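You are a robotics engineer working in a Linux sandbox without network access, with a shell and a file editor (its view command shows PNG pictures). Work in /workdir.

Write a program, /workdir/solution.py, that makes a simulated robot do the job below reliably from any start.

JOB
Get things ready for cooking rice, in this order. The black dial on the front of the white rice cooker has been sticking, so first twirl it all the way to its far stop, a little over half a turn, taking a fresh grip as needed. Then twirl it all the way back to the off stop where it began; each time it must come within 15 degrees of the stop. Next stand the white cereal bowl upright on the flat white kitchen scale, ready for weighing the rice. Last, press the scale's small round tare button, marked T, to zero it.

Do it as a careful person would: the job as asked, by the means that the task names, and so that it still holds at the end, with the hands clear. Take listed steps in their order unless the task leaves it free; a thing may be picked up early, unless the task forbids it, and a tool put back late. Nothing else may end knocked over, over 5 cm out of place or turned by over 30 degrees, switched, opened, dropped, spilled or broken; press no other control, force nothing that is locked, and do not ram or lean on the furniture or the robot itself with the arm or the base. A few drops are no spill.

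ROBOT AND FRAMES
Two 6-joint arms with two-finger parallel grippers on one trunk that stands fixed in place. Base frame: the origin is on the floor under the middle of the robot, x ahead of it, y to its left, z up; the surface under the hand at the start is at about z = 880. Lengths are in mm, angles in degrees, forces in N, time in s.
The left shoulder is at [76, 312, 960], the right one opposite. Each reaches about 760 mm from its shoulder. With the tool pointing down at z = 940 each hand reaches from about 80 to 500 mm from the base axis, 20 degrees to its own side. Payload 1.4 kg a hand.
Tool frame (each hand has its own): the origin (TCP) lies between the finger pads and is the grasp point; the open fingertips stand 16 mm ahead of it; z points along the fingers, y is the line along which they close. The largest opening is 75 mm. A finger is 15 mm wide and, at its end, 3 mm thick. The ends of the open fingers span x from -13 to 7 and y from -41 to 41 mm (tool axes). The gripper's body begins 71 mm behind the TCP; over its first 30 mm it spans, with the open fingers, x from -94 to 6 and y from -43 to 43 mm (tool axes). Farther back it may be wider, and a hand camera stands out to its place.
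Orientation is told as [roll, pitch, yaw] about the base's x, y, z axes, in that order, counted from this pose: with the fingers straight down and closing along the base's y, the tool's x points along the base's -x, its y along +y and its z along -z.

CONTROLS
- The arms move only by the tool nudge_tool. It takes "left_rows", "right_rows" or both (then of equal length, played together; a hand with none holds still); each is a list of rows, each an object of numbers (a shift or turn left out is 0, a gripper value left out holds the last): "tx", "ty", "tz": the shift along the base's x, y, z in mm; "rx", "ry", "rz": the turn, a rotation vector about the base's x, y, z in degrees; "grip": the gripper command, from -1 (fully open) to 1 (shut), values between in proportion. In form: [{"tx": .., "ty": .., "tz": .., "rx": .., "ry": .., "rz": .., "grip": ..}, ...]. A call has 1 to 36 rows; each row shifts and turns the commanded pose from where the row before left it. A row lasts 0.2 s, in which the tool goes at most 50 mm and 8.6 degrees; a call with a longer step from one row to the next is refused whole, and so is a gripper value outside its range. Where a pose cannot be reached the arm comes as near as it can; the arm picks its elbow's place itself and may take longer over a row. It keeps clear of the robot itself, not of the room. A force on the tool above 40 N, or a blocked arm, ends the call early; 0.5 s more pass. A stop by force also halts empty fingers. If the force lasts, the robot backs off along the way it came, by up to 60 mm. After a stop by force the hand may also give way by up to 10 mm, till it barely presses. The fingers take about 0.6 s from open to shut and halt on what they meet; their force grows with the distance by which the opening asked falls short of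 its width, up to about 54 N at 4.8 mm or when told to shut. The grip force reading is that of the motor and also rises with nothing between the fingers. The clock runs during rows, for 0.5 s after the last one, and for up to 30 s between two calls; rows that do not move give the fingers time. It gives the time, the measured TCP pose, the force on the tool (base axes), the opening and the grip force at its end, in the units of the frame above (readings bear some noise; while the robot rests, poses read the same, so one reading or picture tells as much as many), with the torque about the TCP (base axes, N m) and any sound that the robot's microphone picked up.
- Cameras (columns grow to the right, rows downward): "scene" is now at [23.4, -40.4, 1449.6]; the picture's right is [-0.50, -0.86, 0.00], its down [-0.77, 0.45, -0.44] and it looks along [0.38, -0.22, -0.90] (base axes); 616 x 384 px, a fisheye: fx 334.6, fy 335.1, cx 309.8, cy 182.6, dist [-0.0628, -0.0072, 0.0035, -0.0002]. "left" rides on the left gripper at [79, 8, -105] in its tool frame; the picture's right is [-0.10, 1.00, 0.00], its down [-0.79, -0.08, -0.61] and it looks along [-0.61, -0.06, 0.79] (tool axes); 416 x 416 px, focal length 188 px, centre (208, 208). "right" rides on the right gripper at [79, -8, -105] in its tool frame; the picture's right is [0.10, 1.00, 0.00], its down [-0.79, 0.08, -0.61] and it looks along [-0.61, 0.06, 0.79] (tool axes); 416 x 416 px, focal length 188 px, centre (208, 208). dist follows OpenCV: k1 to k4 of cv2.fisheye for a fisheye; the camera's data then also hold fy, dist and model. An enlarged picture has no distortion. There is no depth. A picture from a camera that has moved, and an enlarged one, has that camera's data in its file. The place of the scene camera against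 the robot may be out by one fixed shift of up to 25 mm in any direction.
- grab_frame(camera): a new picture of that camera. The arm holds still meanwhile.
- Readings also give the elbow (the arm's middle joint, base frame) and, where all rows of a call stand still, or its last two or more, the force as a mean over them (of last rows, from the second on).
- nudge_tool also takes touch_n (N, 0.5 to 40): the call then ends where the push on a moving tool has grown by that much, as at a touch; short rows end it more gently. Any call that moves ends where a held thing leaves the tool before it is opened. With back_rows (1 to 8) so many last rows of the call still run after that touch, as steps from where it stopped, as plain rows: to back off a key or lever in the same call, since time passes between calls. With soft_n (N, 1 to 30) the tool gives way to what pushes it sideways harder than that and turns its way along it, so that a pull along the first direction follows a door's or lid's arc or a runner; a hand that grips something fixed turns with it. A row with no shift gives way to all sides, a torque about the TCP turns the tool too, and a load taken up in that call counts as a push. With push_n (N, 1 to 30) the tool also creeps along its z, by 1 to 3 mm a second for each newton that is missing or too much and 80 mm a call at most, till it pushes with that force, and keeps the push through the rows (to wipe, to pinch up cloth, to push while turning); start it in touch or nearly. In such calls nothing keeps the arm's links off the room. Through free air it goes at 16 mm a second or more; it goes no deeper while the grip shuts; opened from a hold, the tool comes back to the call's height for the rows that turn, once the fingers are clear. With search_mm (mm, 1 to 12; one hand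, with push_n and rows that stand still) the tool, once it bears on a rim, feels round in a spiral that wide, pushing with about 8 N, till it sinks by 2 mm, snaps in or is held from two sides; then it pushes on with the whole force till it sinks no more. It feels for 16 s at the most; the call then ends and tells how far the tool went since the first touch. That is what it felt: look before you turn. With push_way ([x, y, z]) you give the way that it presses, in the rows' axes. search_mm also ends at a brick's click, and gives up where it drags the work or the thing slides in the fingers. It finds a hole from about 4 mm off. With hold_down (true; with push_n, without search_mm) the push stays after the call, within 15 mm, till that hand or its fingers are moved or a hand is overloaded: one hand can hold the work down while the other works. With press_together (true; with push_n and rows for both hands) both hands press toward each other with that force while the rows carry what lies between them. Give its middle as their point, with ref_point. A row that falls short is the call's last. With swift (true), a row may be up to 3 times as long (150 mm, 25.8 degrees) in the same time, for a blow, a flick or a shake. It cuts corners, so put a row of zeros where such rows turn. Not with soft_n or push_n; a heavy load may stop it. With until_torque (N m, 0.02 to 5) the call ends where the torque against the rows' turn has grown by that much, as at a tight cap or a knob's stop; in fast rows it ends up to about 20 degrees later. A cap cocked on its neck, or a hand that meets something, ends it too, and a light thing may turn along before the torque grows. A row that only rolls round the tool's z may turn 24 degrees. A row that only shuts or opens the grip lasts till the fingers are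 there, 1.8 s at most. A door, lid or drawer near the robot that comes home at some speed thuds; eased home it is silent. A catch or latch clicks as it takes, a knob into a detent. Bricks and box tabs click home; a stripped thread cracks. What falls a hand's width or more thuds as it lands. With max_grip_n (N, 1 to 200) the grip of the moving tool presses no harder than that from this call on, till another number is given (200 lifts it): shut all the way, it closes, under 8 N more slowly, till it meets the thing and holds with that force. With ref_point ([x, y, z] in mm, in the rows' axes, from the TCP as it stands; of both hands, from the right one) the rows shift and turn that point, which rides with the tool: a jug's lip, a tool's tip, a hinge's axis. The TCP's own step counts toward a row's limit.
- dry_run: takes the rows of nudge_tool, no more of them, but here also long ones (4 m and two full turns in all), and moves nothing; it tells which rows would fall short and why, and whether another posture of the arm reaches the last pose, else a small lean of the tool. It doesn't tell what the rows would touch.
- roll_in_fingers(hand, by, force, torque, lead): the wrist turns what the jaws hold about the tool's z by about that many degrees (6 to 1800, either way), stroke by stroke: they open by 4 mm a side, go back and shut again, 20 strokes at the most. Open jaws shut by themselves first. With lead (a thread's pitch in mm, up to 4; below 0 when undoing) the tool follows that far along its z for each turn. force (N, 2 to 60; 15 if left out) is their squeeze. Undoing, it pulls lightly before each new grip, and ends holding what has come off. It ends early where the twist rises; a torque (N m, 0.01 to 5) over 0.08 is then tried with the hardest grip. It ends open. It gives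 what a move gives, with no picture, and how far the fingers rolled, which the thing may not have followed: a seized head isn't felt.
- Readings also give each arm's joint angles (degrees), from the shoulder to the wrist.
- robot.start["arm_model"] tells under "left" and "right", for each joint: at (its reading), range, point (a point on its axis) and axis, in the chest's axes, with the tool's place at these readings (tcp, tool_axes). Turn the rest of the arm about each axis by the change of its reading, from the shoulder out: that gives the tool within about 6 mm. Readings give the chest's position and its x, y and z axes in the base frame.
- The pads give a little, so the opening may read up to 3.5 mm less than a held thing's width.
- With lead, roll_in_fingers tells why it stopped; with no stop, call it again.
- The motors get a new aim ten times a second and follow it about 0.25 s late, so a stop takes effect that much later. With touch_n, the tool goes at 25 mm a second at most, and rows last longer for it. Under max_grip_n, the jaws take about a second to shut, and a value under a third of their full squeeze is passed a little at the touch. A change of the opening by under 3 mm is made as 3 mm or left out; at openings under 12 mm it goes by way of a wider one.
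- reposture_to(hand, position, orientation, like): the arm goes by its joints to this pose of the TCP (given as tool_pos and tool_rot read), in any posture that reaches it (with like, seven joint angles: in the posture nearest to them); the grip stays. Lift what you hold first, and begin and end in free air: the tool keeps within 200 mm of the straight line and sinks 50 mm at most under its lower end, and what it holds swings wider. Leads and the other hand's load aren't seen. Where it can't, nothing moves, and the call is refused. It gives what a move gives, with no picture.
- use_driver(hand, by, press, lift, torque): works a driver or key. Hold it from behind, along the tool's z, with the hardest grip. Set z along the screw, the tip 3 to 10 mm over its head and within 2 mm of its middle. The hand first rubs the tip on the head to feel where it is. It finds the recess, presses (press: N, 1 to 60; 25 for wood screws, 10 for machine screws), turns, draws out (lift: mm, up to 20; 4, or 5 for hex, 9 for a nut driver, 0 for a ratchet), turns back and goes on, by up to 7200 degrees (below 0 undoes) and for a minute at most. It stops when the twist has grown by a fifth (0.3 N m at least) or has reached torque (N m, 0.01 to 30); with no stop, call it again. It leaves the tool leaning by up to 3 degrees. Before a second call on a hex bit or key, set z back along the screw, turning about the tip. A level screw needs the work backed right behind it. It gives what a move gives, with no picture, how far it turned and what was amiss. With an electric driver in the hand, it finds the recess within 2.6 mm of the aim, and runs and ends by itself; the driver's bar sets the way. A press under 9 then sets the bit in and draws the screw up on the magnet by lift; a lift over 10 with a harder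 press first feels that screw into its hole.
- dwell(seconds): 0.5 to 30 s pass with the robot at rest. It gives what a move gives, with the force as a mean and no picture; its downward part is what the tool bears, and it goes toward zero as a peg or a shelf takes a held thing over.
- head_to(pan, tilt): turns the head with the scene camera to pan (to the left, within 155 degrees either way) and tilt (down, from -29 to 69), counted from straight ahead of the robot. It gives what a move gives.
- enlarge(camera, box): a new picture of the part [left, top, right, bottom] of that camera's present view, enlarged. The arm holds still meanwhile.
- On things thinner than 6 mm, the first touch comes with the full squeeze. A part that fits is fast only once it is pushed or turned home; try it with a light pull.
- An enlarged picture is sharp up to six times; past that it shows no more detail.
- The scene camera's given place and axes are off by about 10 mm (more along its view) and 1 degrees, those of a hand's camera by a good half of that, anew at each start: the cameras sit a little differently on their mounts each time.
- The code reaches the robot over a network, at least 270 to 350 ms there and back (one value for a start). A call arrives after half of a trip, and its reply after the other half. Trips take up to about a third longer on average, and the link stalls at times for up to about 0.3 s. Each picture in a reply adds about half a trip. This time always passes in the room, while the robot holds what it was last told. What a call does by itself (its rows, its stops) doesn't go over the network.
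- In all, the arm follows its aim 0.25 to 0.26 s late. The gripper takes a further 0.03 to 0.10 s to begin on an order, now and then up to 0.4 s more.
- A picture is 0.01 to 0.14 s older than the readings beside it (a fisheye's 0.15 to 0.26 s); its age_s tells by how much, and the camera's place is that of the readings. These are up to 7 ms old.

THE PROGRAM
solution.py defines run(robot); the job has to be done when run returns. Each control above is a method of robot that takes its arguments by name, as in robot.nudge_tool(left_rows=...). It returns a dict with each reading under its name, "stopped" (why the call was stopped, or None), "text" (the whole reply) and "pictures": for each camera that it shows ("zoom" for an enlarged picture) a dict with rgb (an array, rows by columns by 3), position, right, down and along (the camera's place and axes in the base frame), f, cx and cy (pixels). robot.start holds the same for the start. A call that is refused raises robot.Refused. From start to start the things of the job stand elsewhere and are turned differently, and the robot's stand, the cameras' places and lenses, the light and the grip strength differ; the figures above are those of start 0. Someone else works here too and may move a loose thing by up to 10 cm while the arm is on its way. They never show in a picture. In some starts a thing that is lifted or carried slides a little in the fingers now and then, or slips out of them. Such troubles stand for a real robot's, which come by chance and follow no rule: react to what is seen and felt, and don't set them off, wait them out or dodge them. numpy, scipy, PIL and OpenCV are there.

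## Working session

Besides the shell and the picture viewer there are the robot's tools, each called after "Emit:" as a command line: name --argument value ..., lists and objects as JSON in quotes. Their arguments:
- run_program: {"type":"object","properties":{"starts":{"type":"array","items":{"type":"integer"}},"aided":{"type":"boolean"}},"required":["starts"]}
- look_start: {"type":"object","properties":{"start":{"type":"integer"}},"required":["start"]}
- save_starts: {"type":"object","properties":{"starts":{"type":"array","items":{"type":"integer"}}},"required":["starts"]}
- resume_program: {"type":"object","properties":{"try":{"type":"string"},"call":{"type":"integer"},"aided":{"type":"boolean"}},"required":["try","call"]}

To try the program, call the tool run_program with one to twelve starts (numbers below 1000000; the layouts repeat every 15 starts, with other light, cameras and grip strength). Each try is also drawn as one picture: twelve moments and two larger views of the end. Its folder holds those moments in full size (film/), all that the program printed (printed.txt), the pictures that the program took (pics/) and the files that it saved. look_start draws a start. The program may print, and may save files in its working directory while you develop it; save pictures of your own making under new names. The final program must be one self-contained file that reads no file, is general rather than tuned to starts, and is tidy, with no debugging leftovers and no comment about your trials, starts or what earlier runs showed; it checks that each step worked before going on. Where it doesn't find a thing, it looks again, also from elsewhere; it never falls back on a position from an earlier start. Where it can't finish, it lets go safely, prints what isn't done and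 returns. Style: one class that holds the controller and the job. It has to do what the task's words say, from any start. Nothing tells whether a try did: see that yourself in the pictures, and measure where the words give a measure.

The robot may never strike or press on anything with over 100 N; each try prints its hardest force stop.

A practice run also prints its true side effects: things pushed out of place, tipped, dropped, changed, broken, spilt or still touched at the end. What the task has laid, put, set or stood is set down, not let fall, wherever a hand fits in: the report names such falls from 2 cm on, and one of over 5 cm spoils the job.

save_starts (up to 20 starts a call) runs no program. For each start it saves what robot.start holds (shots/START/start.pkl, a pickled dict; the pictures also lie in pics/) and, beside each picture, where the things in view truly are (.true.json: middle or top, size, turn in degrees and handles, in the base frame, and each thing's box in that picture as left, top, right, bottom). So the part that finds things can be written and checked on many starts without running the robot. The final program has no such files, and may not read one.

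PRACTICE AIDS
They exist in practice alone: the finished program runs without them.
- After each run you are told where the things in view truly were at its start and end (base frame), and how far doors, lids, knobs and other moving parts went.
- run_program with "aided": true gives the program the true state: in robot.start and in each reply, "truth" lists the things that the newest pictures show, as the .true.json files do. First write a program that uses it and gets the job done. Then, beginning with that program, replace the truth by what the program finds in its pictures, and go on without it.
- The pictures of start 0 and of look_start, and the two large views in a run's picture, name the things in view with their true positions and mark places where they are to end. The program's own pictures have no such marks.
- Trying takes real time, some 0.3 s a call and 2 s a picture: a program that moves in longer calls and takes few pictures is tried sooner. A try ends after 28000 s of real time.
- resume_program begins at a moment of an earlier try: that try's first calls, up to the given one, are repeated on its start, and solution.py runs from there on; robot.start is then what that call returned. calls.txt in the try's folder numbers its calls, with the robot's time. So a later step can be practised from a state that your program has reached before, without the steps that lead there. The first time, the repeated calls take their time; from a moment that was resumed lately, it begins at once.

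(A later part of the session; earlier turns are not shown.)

View /workdir/dev/t.png

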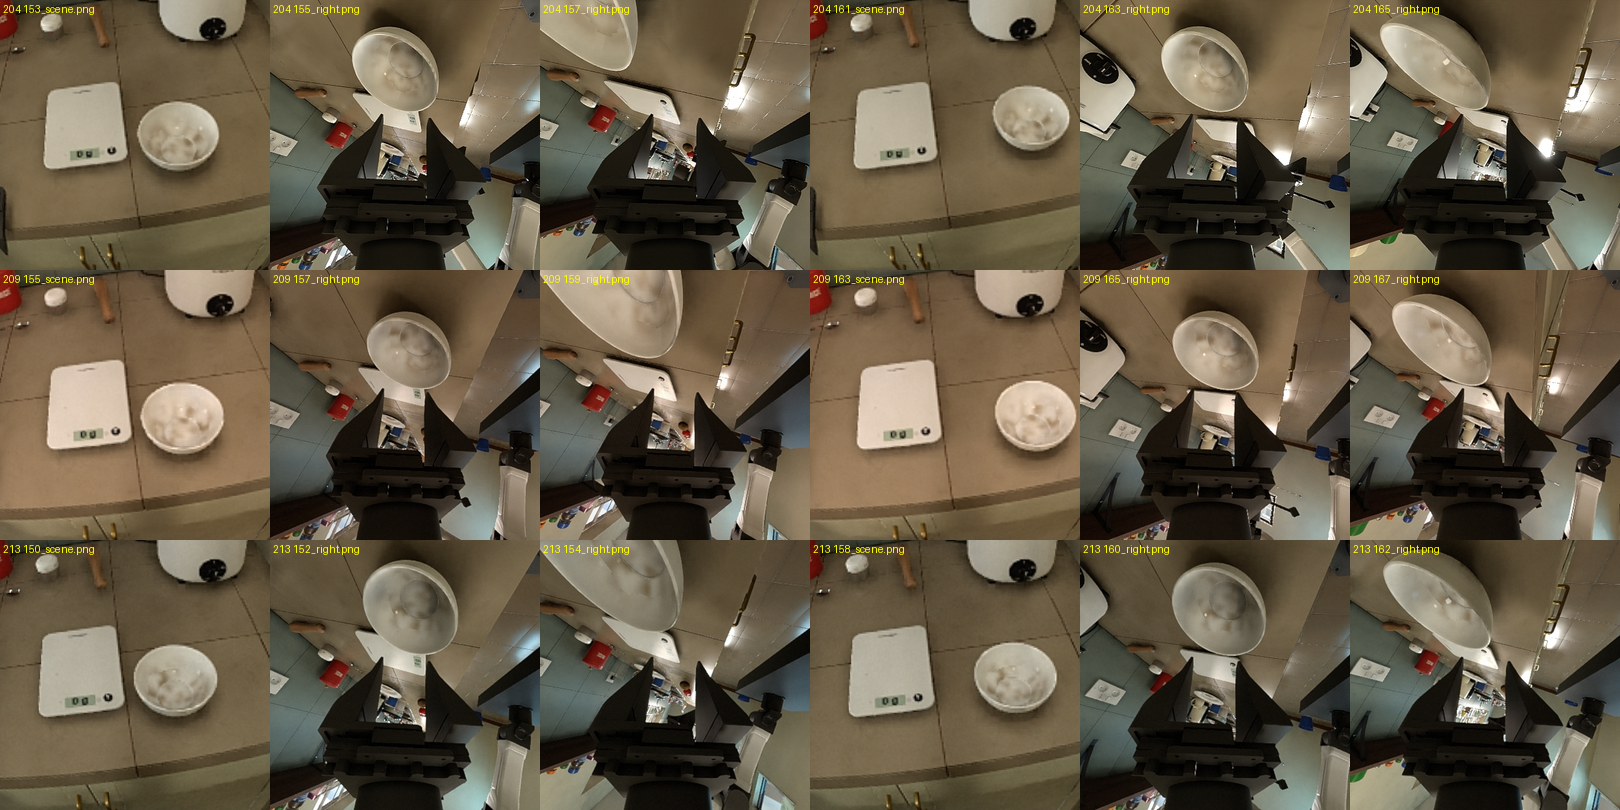

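Emit:
run_program --starts '[305,306,307,322,334,351,368,384,402,419,431,457]'

```text
start 305: the program ran to its end; ended at 264 s after 138 calls; force stops 0; side effects: none; picture: runs/026_start305/film.png
truly, at the start (base frame, mm): rice cooker heat dial middle [743.0, -250.0, 932.0], turned to 210.0 degrees (shut 210.0, open 0.0); cereal bowl middle [435.0, -111.0, 914.0], turned -30.0 degrees; kitchen scale pan top [548.0, 90.0, 898.0], turned -90.0 degrees; kitchen scale tare button middle [444.0, 35.0, 899.0], slid to -0.0 (shut 0.0, open 2.0); potato middle [430.0, 530.0, 906.0], turned -90.0 degrees; peeled garlic clove middle [430.0, 649.0, 885.0], turned -90.0 degrees; tomato middle [429.0, 749.0, 906.0]; rice cooker lid middle [873.0, -250.0, 1095.0], turned -90.0 degrees; rice cooker middle [873.0, -250.0, 975.0], turned -90.0 degrees; kitchen scale middle [530.0, 90.0, 889.0], turned -90.0 degrees; tomato middle [430.0, 851.0, 906.0]
truly, at the end (base frame, mm): rice cooker heat dial middle [743.0, -250.0, 932.0], turned to 210.0 degrees (shut 210.0, open 0.0); cereal bowl middle [539.0, 81.0, 932.0], turned -18.0 degrees; kitchen scale pan top [548.0, 90.0, 898.0], turned -90.0 degrees; kitchen scale tare button middle [444.0, 35.0, 899.0], slid to -0.0 (shut 0.0, open 2.0); potato middle [430.0, 530.0, 906.0], turned -90.0 degrees; peeled garlic clove middle [430.0, 649.0, 885.0], turned -90.0 degrees; tomato middle [429.0, 749.0, 906.0]
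truly, parts that move: rice cooker heat dial turns from 210 (shut) to 0 (open) degrees: 210 at the start, -0 to 210 on the way, 210 at the end; kitchen scale tare button slides from 0 (shut) to 2 (open) mm: -0 at the start, -0 to 2 on the way, -0 at the end; dial turns from 0 (shut) to 355 (open) degrees: 0 at the start, 0 to 0 on the way, 0 at the end
The job is done.

start 306: the program ran to its end; ended at 311 s after 170 calls; force stops 0; side effects: none; picture: runs/026_start306/film.png
truly, at the start (base frame, mm): rice cooker heat dial middle [793.0, -250.0, 932.0], turned to 210.0 degrees (shut 210.0, open 0.0); cereal bowl middle [570.0, -168.0, 914.0], turned 137.0 degrees; kitchen scale pan top [598.0, 90.0, 898.0], turned -90.0 degrees; kitchen scale tare button middle [494.0, 35.0, 899.0], slid to -0.0 (shut 0.0, open 2.0); potato middle [480.0, 530.0, 906.0], turned -90.0 degrees; kitchen scale middle [580.0, 90.0, 889.0], turned -90.0 degrees; pot cupboard left door middle [378.0, 356.0, 457.0], turned to 0.0 degrees (shut 0.0, open 105.0)
truly, at the end (base frame, mm): rice cooker heat dial middle [793.0, -250.0, 932.0], turned to 210.0 degrees (shut 210.0, open 0.0); cereal bowl middle [602.0, 78.0, 932.0], turned 159.0 degrees; kitchen scale pan top [598.0, 90.0, 898.0], turned -90.0 degrees; kitchen scale tare button middle [494.0, 35.0, 899.0], slid to -0.0 (shut 0.0, open 2.0); potato middle [480.0, 530.0, 906.0], turned -90.0 degrees; kitchen scale middle [580.0, 90.0, 889.0], turned -90.0 degrees; pot cupboard left door middle [378.0, 356.0, 457.0], turned to 0.0 degrees (shut 0.0, open 105.0)
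truly, parts that move: rice cooker heat dial turns from 210 (shut) to 0 (open) degrees: 210 at the start, -0 to 210 on the way, 210 at the end; kitchen scale tare button slides from 0 (shut) to 2 (open) mm: -0 at the start, -0 to 2 on the way, -0 at the end; pot cupboard left door turns from 0 (shut) to 105 (open) degrees: 0 at the start, 0 to 0 on the way, 0 at the end; dial turns from 0 (shut) to 355 (open) degrees: 0 at the start, 0 to 0 on the way, 0 at the end
The job is done.

start 307: the program ran to its end; ended at 310 s after 166 calls; force stops 0; side effects: none; picture: runs/026_start307/film.png
truly, at the start (base frame, mm): rice cooker heat dial middle [793.0, -250.0, 932.0], turned to 210.0 degrees (shut 210.0, open 0.0); cereal bowl middle [560.0, -153.0, 914.0], turned 33.0 degrees; kitchen scale pan top [598.0, 90.0, 898.0], turned -90.0 degrees; kitchen scale tare button middle [494.0, 35.0, 899.0], slid to -0.0 (shut 0.0, open 2.0); potato middle [480.0, 530.0, 906.0], turned -90.0 degrees; kitchen scale middle [580.0, 90.0, 889.0], turned -90.0 degrees; pot cupboard left door middle [378.0, 356.0, 457.0], turned to 0.0 degrees (shut 0.0, open 105.0)
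truly, at the end (base frame, mm): rice cooker heat dial middle [793.0, -250.0, 932.0], turned to 210.0 degrees (shut 210.0, open 0.0); cereal bowl middle [597.0, 81.0, 932.0], turned 58.0 degrees; kitchen scale pan top [598.0, 90.0, 898.0], turned -90.0 degrees; kitchen scale tare button middle [494.0, 35.0, 899.0], slid to -0.0 (shut 0.0, open 2.0); potato middle [480.0, 530.0, 906.0], turned -90.0 degrees; kitchen scale middle [580.0, 90.0, 889.0], turned -90.0 degrees; pot cupboard left door middle [378.0, 356.0, 457.0], turned to 0.0 degrees (shut 0.0, open 105.0)
truly, parts that move: rice cooker heat dial turns from 210 (shut) to 0 (open) degrees: 210 at the start, -0 to 210 on the way, 210 at the end; kitchen scale tare button slides from 0 (shut) to 2 (open) mm: -0 at the start, -0 to 2 on the way, -0 at the end; pot cupboard left door turns from 0 (shut) to 105 (open) degrees: 0 at the start, 0 to 0 on the way, 0 at the end; dial turns from 0 (shut) to 355 (open) degrees: 0 at the start, 0 to 0 on the way, 0 at the end
The job is done.

start 322: the program ran to its end; ended at 314 s after 160 calls; force stops 0; side effects: none; picture: runs/026_start322/film.png
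truly, at the start (base frame, mm): rice cooker heat dial middle [793.0, -250.0, 932.0], turned to 210.0 degrees (shut 210.0, open 0.0); cereal bowl middle [560.0, -153.0, 914.0], turned 33.0 degrees; kitchen scale pan top [598.0, 90.0, 898.0], turned -90.0 degrees; kitchen scale tare button middle [494.0, 35.0, 899.0], slid to -0.0 (shut 0.0, open 2.0); potato middle [480.0, 530.0, 906.0], turned -90.0 degrees; kitchen scale middle [580.0, 90.0, 889.0], turned -90.0 degrees; pot cupboard left door middle [378.0, 356.0, 457.0], turned to 0.0 degrees (shut 0.0, open 105.0)
truly, at the end (base frame, mm): rice cooker heat dial middle [793.0, -250.0, 932.0], turned to 209.8 degrees (shut 210.0, open 0.0); cereal bowl middle [613.0, 81.0, 932.0], turned 54.0 degrees; kitchen scale pan top [598.0, 90.0, 898.0], turned -90.0 degrees; kitchen scale tare button middle [494.0, 35.0, 899.0], slid to -0.0 (shut 0.0, open 2.0); potato middle [480.0, 530.0, 906.0], turned -90.0 degrees; kitchen scale middle [580.0, 90.0, 889.0], turned -90.0 degrees; pot cupboard left door middle [378.0, 356.0, 457.0], turned to 0.0 degrees (shut 0.0, open 105.0)
truly, parts that move: rice cooker heat dial turns from 210 (shut) to 0 (open) degrees: 210 at the start, -0 to 210 on the way, 209.8 at the end; kitchen scale tare button slides from 0 (shut) to 2 (open) mm: -0 at the start, -0 to 2 on the way, -0 at the end; pot cupboard left door turns from 0 (shut) to 105 (open) degrees: 0 at the start, 0 to 0 on the way, 0 at the end; dial turns from 0 (shut) to 355 (open) degrees: 0 at the start, 0 to 0 on the way, 0 at the end
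The job is done.

start 334: the program ran to its end; ended at 295 s after 158 calls; force stops 0; side effects: none; picture: runs/026_start334/film.png
truly, at the start (base frame, mm): rice cooker heat dial middle [743.0, -250.0, 932.0], turned to 210.0 degrees (shut 210.0, open 0.0); cereal bowl middle [551.0, -143.0, 914.0], turned -122.0 degrees; kitchen scale pan top [548.0, 90.0, 898.0], turned -90.0 degrees; kitchen scale tare button middle [444.0, 35.0, 899.0], slid to -0.0 (shut 0.0, open 2.0); potato middle [430.0, 530.0, 906.0], turned -90.0 degrees; tomato middle [429.0, 749.0, 906.0]; rice cooker lid middle [873.0, -250.0, 1095.0], turned -90.0 degrees; rice cooker middle [873.0, -250.0, 975.0], turned -90.0 degrees; kitchen scale middle [530.0, 90.0, 889.0], turned -90.0 degrees
truly, at the end (base frame, mm): rice cooker heat dial middle [743.0, -250.0, 932.0], turned to 210.0 degrees (shut 210.0, open 0.0); cereal bowl middle [537.0, 82.0, 932.0], turned -83.0 degrees; kitchen scale pan top [548.0, 90.0, 898.0], turned -90.0 degrees; kitchen scale tare button middle [444.0, 35.0, 899.0], slid to -0.0 (shut 0.0, open 2.0); potato middle [430.0, 530.0, 906.0], turned -90.0 degrees; tomato middle [429.0, 749.0, 906.0]; tomato middle [430.0, 851.0, 906.0]
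truly, parts that move: rice cooker heat dial turns from 210 (shut) to 0 (open) degrees: 210 at the start, -0 to 210 on the way, 210 at the end; kitchen scale tare button slides from 0 (shut) to 2 (open) mm: -0 at the start, -0 to 2 on the way, -0 at the end; dial turns from 0 (shut) to 355 (open) degrees: 0 at the start, 0 to 0 on the way, 0 at the end
The job is done.

start 351: the program ran to its end; ended at 318 s after 162 calls; force stops 0; side effects: none; picture: runs/026_start351/film.png
truly, at the start (base frame, mm): rice cooker heat dial middle [793.0, -250.0, 932.0], turned to 210.0 degrees (shut 210.0, open 0.0); cereal bowl middle [570.0, -168.0, 914.0], turned 137.0 degrees; kitchen scale pan top [598.0, 90.0, 898.0], turned -90.0 degrees; kitchen scale tare button middle [494.0, 35.0, 899.0], slid to -0.0 (shut 0.0, open 2.0); potato middle [480.0, 530.0, 906.0], turned -90.0 degrees; kitchen scale middle [580.0, 90.0, 889.0], turned -90.0 degrees; pot cupboard left door middle [378.0, 356.0, 457.0], turned to 0.0 degrees (shut 0.0, open 105.0)
truly, at the end (base frame, mm): rice cooker heat dial middle [793.0, -250.0, 932.0], turned to 210.0 degrees (shut 210.0, open 0.0); cereal bowl middle [604.0, 79.0, 932.0], turned 160.0 degrees; kitchen scale pan top [598.0, 90.0, 898.0], turned -90.0 degrees; kitchen scale tare button middle [494.0, 35.0, 899.0], slid to -0.0 (shut 0.0, open 2.0); potato middle [480.0, 530.0, 906.0], turned -90.0 degrees; kitchen scale middle [580.0, 90.0, 889.0], turned -90.0 degrees; pot cupboard left door middle [378.0, 356.0, 457.0], turned to 0.0 degrees (shut 0.0, open 105.0)
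truly, parts that move: rice cooker heat dial turns from 210 (shut) to 0 (open) degrees: 210 at the start, -0 to 210 on the way, 210 at the end; kitchen scale tare button slides from 0 (shut) to 2 (open) mm: -0 at the start, -0 to 2 on the way, -0 at the end; pot cupboard left door turns from 0 (shut) to 105 (open) degrees: 0 at the start, 0 to 0 on the way, 0 at the end; dial turns from 0 (shut) to 355 (open) degrees: 0 at the start, 0 to 0 on the way, 0 at the end
The job is done.

start 368: the program ran to its end; ended at 331 s after 167 calls; force stops 0; side effects: none; picture: runs/026_start368/film.png
truly, at the start (base frame, mm): rice cooker heat dial middle [793.0, -300.0, 932.0], turned to 210.0 degrees (shut 210.0, open 0.0); cereal bowl middle [453.0, -285.0, 914.0], turned 104.0 degrees; kitchen scale pan top [598.0, 40.0, 898.0], turned -90.0 degrees; kitchen scale tare button middle [494.0, -15.0, 899.0], slid to -0.0 (shut 0.0, open 2.0); potato middle [480.0, 480.0, 906.0], turned -90.0 degrees; kitchen scale middle [580.0, 40.0, 889.0], turned -90.0 degrees; peeled garlic clove middle [480.0, 599.0, 885.0], turned -90.0 degrees; rice cooker lid middle [923.0, -300.0, 1095.0], turned -90.0 degrees; rice cooker middle [923.0, -300.0, 975.0], turned -90.0 degrees
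truly, at the end (base frame, mm): rice cooker heat dial middle [793.0, -300.0, 932.0], turned to 210.0 degrees (shut 210.0, open 0.0); cereal bowl middle [595.0, 34.0, 932.0], turned 175.0 degrees; kitchen scale pan top [598.0, 40.0, 898.0], turned -90.0 degrees; kitchen scale tare button middle [494.0, -15.0, 899.0], slid to -0.0 (shut 0.0, open 2.0); potato middle [480.0, 480.0, 906.0], turned -90.0 degrees; peeled garlic clove middle [480.0, 599.0, 885.0], turned -90.0 degrees; kitchen scale middle [580.0, 40.0, 889.0], turned -90.0 degrees
truly, parts that move: rice cooker heat dial turns from 210 (shut) to 0 (open) degrees: 210 at the start, -0 to 210 on the way, 210 at the end; kitchen scale tare button slides from 0 (shut) to 2 (open) mm: -0 at the start, -0 to 2 on the way, -0 at the end; dial turns from 0 (shut) to 355 (open) degrees: 0 at the start, 0 to 0 on the way, 0 at the end
The job is done.

start 384: the program ran to its end; ended at 321 s after 171 calls; force stops 0; side effects: none; picture: runs/026_start384/film.png
truly, at the start (base frame, mm): rice cooker heat dial middle [793.0, -250.0, 932.0], turned to 210.0 degrees (shut 210.0, open 0.0); cereal bowl middle [479.0, -177.0, 914.0], turned 110.0 degrees; kitchen scale pan top [598.0, 90.0, 898.0], turned -90.0 degrees; kitchen scale tare button middle [494.0, 35.0, 899.0], slid to -0.0 (shut 0.0, open 2.0); potato middle [480.0, 530.0, 906.0], turned -90.0 degrees; kitchen scale middle [580.0, 90.0, 889.0], turned -90.0 degrees; pot cupboard left door middle [378.0, 356.0, 457.0], turned to 0.0 degrees (shut 0.0, open 105.0)
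truly, at the end (base frame, mm): rice cooker heat dial middle [793.0, -250.0, 932.0], turned to 210.0 degrees (shut 210.0, open 0.0); cereal bowl middle [603.0, 77.0, 932.0], turned 121.0 degrees; kitchen scale pan top [598.0, 90.0, 898.0], turned -90.0 degrees; kitchen scale tare button middle [494.0, 35.0, 899.0], slid to -0.0 (shut 0.0, open 2.0); potato middle [480.0, 530.0, 906.0], turned -90.0 degrees; kitchen scale middle [580.0, 90.0, 889.0], turned -90.0 degrees; pot cupboard left door middle [378.0, 356.0, 457.0], turned to 0.0 degrees (shut 0.0, open 105.0)
truly, parts that move: rice cooker heat dial turns from 210 (shut) to 0 (open) degrees: 210 at the start, -0 to 210 on the way, 210 at the end; kitchen scale tare button slides from 0 (shut) to 2 (open) mm: -0 at the start, -0 to 2 on the way, -0 at the end; pot cupboard left door turns from 0 (shut) to 105 (open) degrees: 0 at the start, 0 to 0 on the way, 0 at the end; dial turns from 0 (shut) to 355 (open) degrees: 0 at the start, 0 to 0 on the way, 0 at the end
The job is done.

start 402: the program ran to its end; ended at 308 s after 160 calls; force stops 0; side effects: none; picture: runs/026_start402/film.png
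truly, at the start (base frame, mm): rice cooker heat dial middle [743.0, -250.0, 932.0], turned to 210.0 degrees (shut 210.0, open 0.0); cereal bowl middle [532.0, -160.0, 914.0], turned 96.0 degrees; kitchen scale pan top [548.0, 90.0, 898.0], turned -90.0 degrees; kitchen scale tare button middle [444.0, 35.0, 899.0], slid to -0.0 (shut 0.0, open 2.0); potato middle [430.0, 530.0, 906.0], turned -90.0 degrees; tomato middle [429.0, 749.0, 906.0]; rice cooker lid middle [873.0, -250.0, 1095.0], turned -90.0 degrees; rice cooker middle [873.0, -250.0, 975.0], turned -90.0 degrees; kitchen scale middle [530.0, 90.0, 889.0], turned -90.0 degrees
truly, at the end (base frame, mm): rice cooker heat dial middle [743.0, -250.0, 932.0], turned to 210.0 degrees (shut 210.0, open 0.0); cereal bowl middle [549.0, 87.0, 932.0], turned 121.0 degrees; kitchen scale pan top [548.0, 90.0, 898.0], turned -90.0 degrees; kitchen scale tare button middle [444.0, 35.0, 899.0], slid to -0.0 (shut 0.0, open 2.0); potato middle [430.0, 530.0, 906.0], turned -90.0 degrees; tomato middle [429.0, 749.0, 906.0]
truly, parts that move: rice cooker heat dial turns from 210 (shut) to 0 (open) degrees: 210 at the start, -0 to 210 on the way, 210 at the end; kitchen scale tare button slides from 0 (shut) to 2 (open) mm: -0 at the start, -0 to 2 on the way, -0 at the end; dial turns from 0 (shut) to 355 (open) degrees: 0 at the start, 0 to 0 on the way, 0 at the end
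The job is done.

start 419: the program ran to its end; ended at 317 s after 166 calls; force stops 0; side effects: none; picture: runs/026_start419/film.png
truly, at the start (base frame, mm): rice cooker heat dial middle [743.0, -250.0, 932.0], turned to 210.0 degrees (shut 210.0, open 0.0); cereal bowl middle [542.0, -177.0, 914.0], turned 147.0 degrees; kitchen scale pan top [548.0, 90.0, 898.0], turned -90.0 degrees; kitchen scale tare button middle [444.0, 35.0, 899.0], slid to -0.0 (shut 0.0, open 2.0); potato middle [430.0, 530.0, 906.0], turned -90.0 degrees; kitchen scale middle [530.0, 90.0, 889.0], turned -90.0 degrees; rice cooker lid middle [873.0, -250.0, 1095.0], turned -90.0 degrees; rice cooker middle [873.0, -250.0, 975.0], turned -90.0 degrees; peeled garlic clove middle [430.0, 649.0, 885.0], turned -90.0 degrees
truly, at the end (base frame, mm): rice cooker heat dial middle [743.0, -250.0, 932.0], turned to 210.0 degrees (shut 210.0, open 0.0); cereal bowl middle [549.0, 86.0, 932.0], turned -177.0 degrees; kitchen scale pan top [548.0, 90.0, 898.0], turned -90.0 degrees; kitchen scale tare button middle [444.0, 35.0, 899.0], slid to -0.0 (shut 0.0, open 2.0); potato middle [430.0, 530.0, 906.0], turned -90.0 degrees; kitchen scale middle [530.0, 90.0, 889.0], turned -90.0 degrees; peeled garlic clove middle [430.0, 649.0, 885.0], turned -90.0 degrees
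truly, parts that move: rice cooker heat dial turns from 210 (shut) to 0 (open) degrees: 210 at the start, -0 to 210 on the way, 210 at the end; kitchen scale tare button slides from 0 (shut) to 2 (open) mm: -0 at the start, -0 to 2 on the way, -0 at the end; dial turns from 0 (shut) to 355 (open) degrees: 0 at the start, 0 to 0 on the way, 0 at the end
The job is done.

start 431: the program ran to its end; ended at 285 s after 151 calls; force stops 0; side effects: none; picture: runs/026_start431/film.png
truly, at the start (base frame, mm): rice cooker heat dial middle [743.0, -250.0, 932.0], turned to 210.0 degrees (shut 210.0, open 0.0); cereal bowl middle [430.0, -256.0, 914.0], turned 63.0 degrees; kitchen scale pan top [548.0, 90.0, 898.0], turned -90.0 degrees; kitchen scale tare button middle [444.0, 35.0, 899.0], slid to -0.0 (shut 0.0, open 2.0); potato middle [430.0, 530.0, 906.0], turned -90.0 degrees; kitchen scale middle [530.0, 90.0, 889.0], turned -90.0 degrees; rice cooker lid middle [873.0, -250.0, 1095.0], turned -90.0 degrees; rice cooker middle [873.0, -250.0, 975.0], turned -90.0 degrees
truly, at the end (base frame, mm): rice cooker heat dial middle [743.0, -250.0, 932.0], turned to 209.7 degrees (shut 210.0, open 0.0); cereal bowl middle [551.0, 86.0, 932.0], turned 100.0 degrees; kitchen scale pan top [548.0, 90.0, 898.0], turned -90.0 degrees; kitchen scale tare button middle [444.0, 35.0, 899.0], slid to -0.0 (shut 0.0, open 2.0); potato middle [430.0, 530.0, 906.0], turned -90.0 degrees; kitchen scale middle [530.0, 90.0, 889.0], turned -90.0 degrees; peeled garlic clove middle [430.0, 649.0, 885.0], turned -90.0 degrees
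truly, parts that move: rice cooker heat dial turns from 210 (shut) to 0 (open) degrees: 210 at the start, -0 to 210 on the way, 209.7 at the end; kitchen scale tare button slides from 0 (shut) to 2 (open) mm: -0 at the start, -0 to 2 on the way, -0 at the end; dial turns from 0 (shut) to 355 (open) degrees: 0 at the start, 0 to 0 on the way, 0 at the end
The job is done.

start 457: the program ran to its end; ended at 326 s after 176 calls; force stops 0; side effects: none; picture: runs/026_start457/film.png
truly, at the start (base frame, mm): rice cooker heat dial middle [793.0, -250.0, 932.0], turned to 210.0 degrees (shut 210.0, open 0.0); cereal bowl middle [560.0, -153.0, 914.0], turned 33.0 degrees; kitchen scale pan top [598.0, 90.0, 898.0], turned -90.0 degrees; kitchen scale tare button middle [494.0, 35.0, 899.0], slid to -0.0 (shut 0.0, open 2.0); potato middle [480.0, 530.0, 906.0], turned -90.0 degrees; kitchen scale middle [580.0, 90.0, 889.0], turned -90.0 degrees; pot cupboard left door middle [378.0, 356.0, 457.0], turned to 0.0 degrees (shut 0.0, open 105.0)
truly, at the end (base frame, mm): rice cooker heat dial middle [793.0, -250.0, 932.0], turned to 210.0 degrees (shut 210.0, open 0.0); cereal bowl middle [600.0, 90.0, 932.0], turned 59.0 degrees; kitchen scale pan top [598.0, 90.0, 898.0], turned -90.0 degrees; kitchen scale tare button middle [494.0, 35.0, 899.0], slid to -0.0 (shut 0.0, open 2.0); potato middle [480.0, 530.0, 906.0], turned -90.0 degrees; kitchen scale middle [580.0, 90.0, 889.0], turned -90.0 degrees; pot cupboard left door middle [378.0, 356.0, 457.0], turned to 0.0 degrees (shut 0.0, open 105.0)
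truly, parts that move: rice cooker heat dial turns from 210 (shut) to 0 (open) degrees: 210 at the start, -0 to 210 on the way, 210 at the end; kitchen scale tare button slides from 0 (shut) to 2 (open) mm: -0 at the start, -0 to 2 on the way, -0 at the end; pot cupboard left door turns from 0 (shut) to 105 (open) degrees: 0 at the start, 0 to 0 on the way, 0 at the end; dial turns from 0 (shut) to 355 (open) degrees: 0 at the start, 0 to 0 on the way, 0 at the end
The job is done.
```

```bash
cd /workdir && md5sum solution.py runs/026_start457/solution.py && python3 - <<'EOF'
from PIL import Image, ImageDraw
import glob,os,re
ds=sorted(glob.glob('/workdir/runs/026_start*'))
W=Image.new('RGB',(6*220,2*220))
for i,d in enumerate(ds):
    ps=sorted(glob.glob(d+'/pics/*.png'))
    s=''.join({'zoom':'z','right':'R','scene':'S','left':'l'}[p[:-4].split('_')[-1]] for p in ps[3:])
    L=[l.split() for l in open(d+'/calls.txt')]
    c=''.join({'nudge_tool':'.','grab_frame':'G','enlarge':'e','head_to':'H'}[l[3]] for l in L)
    print(d[-3:],re.sub('z{5,}',lambda m:f'[{len(m.group())}]',s), re.findall(r'G\.G(\.{3,})G',c) and [len(x) for x in re.findall(r'G\.G(\.{2,})G',c)])
    z=Image.open([p for p in ps if 'zoom' in p][-1]).convert('RGB').resize((220,220),Image.LANCZOS)
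    ImageDraw.Draw(z).text((3,3),d[-3:],fill='yellow'); W.paste(z,(i%6*220,i//6*220))
W.save('/workdir/dev/t.png')
EOF
```

```text
128345e7b2751962158313e3e87100c3  solution.py
128345e7b2751962158313e3e87100c3  runs/026_start457/solution.py
305 zSSR[22]SRRSSRzRzRzSSz [11]
306 zSRRSSR[30]SRRSSRzRzRzSSz [11, 11]
307 zSRRSSR[28]SRRSSRzRzRzSSz [11, 11]
322 zSRRSSR[25]SRRSSRzRzRzSSz [11, 11]
334 zSRRSSR[24]SRRSSRzRzRzSSz [11, 11]
351 zSRRSSR[26]SRRSSRzRzRzSSz [11, 11]
368 zSRRSRRSSR[25]SRRSSRzRzRzSSz [2, 11, 11]
384 zSRRSSR[27]SRRSSRzRzRzSSz [12, 11]
402 zSRRSSR[25]SRRSSRzRzRzSSz [11, 11]
419 zSRRSRRSSR[24]SRRSSRzRzRzSSz [2, 12, 11]
431 zSRRSSR[22]SRRSSRzRzRzSSz [11, 11]
457 zSRRSSR[33]SRRSSRzRzRzSSz [11, 11]
```

View /workdir/dev/t.png

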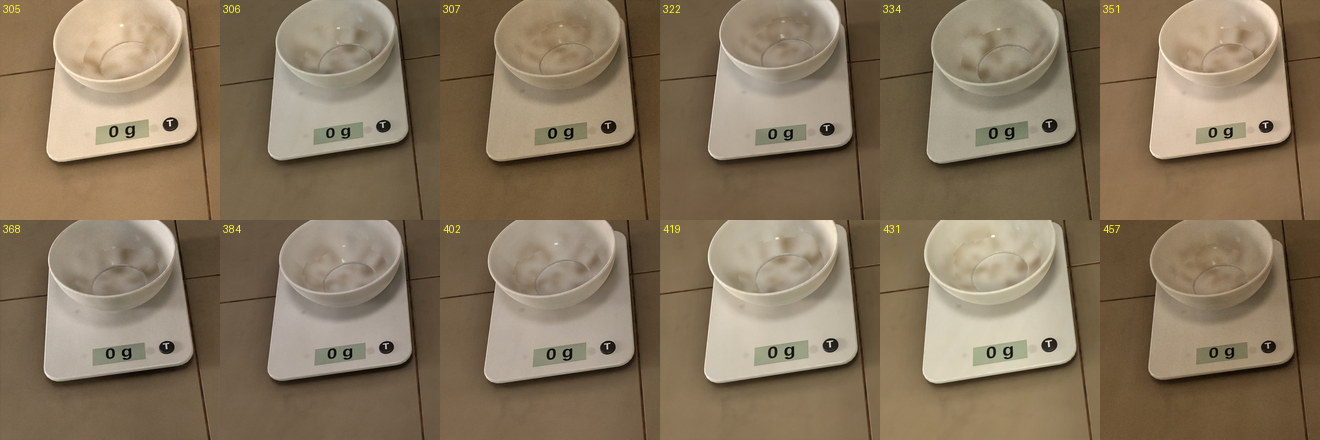

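```bash
cd /workdir && python3 - <<'EOF'
from PIL import Image, ImageDraw
import glob,os
W=Image.new('RGB',(4*260,2*260))
for i,s in enumerate((368,419)):
    for j,p in enumerate(sorted(glob.glob(f'/workdir/runs/026_start{s}/pics/*.png'))[4:8]):
        im=Image.open(p).convert('RGB')
        if 'scene' in p: im=im.crop((200,80,460,340))
        im=im.resize((260,260),Image.LANCZOS); ImageDraw.Draw(im).text((3,3),f'{s} '+os.path.basename(p),fill='yellow'); W.paste(im,(j*260,i*260))
W.save('/workdir/dev/t.png')
EOF
grep -nE 'open\(|pickle|note|truth|start[0-9]' solution.py; cmp solution.py dev/final_b.py && echo same
```

```text
same
```

View /workdir/dev/t.png

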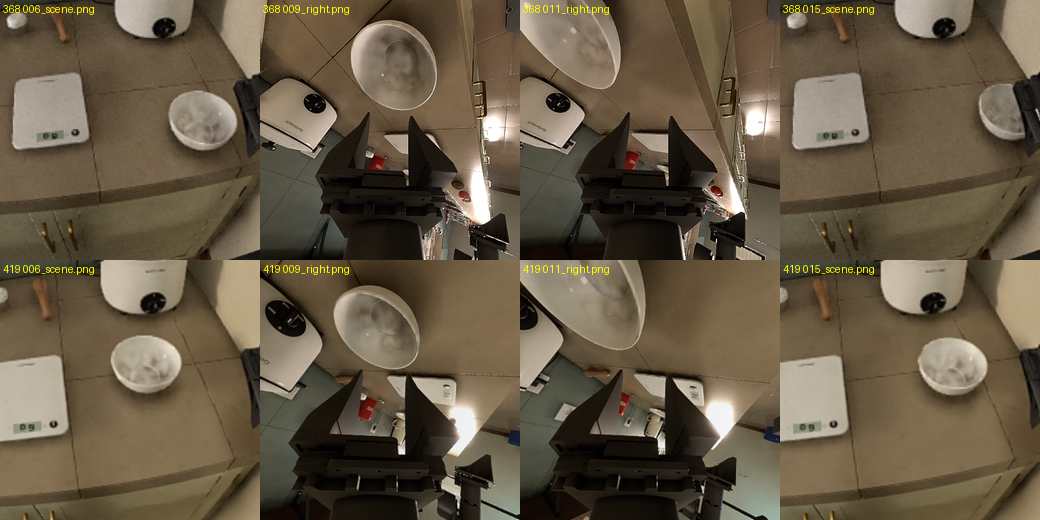

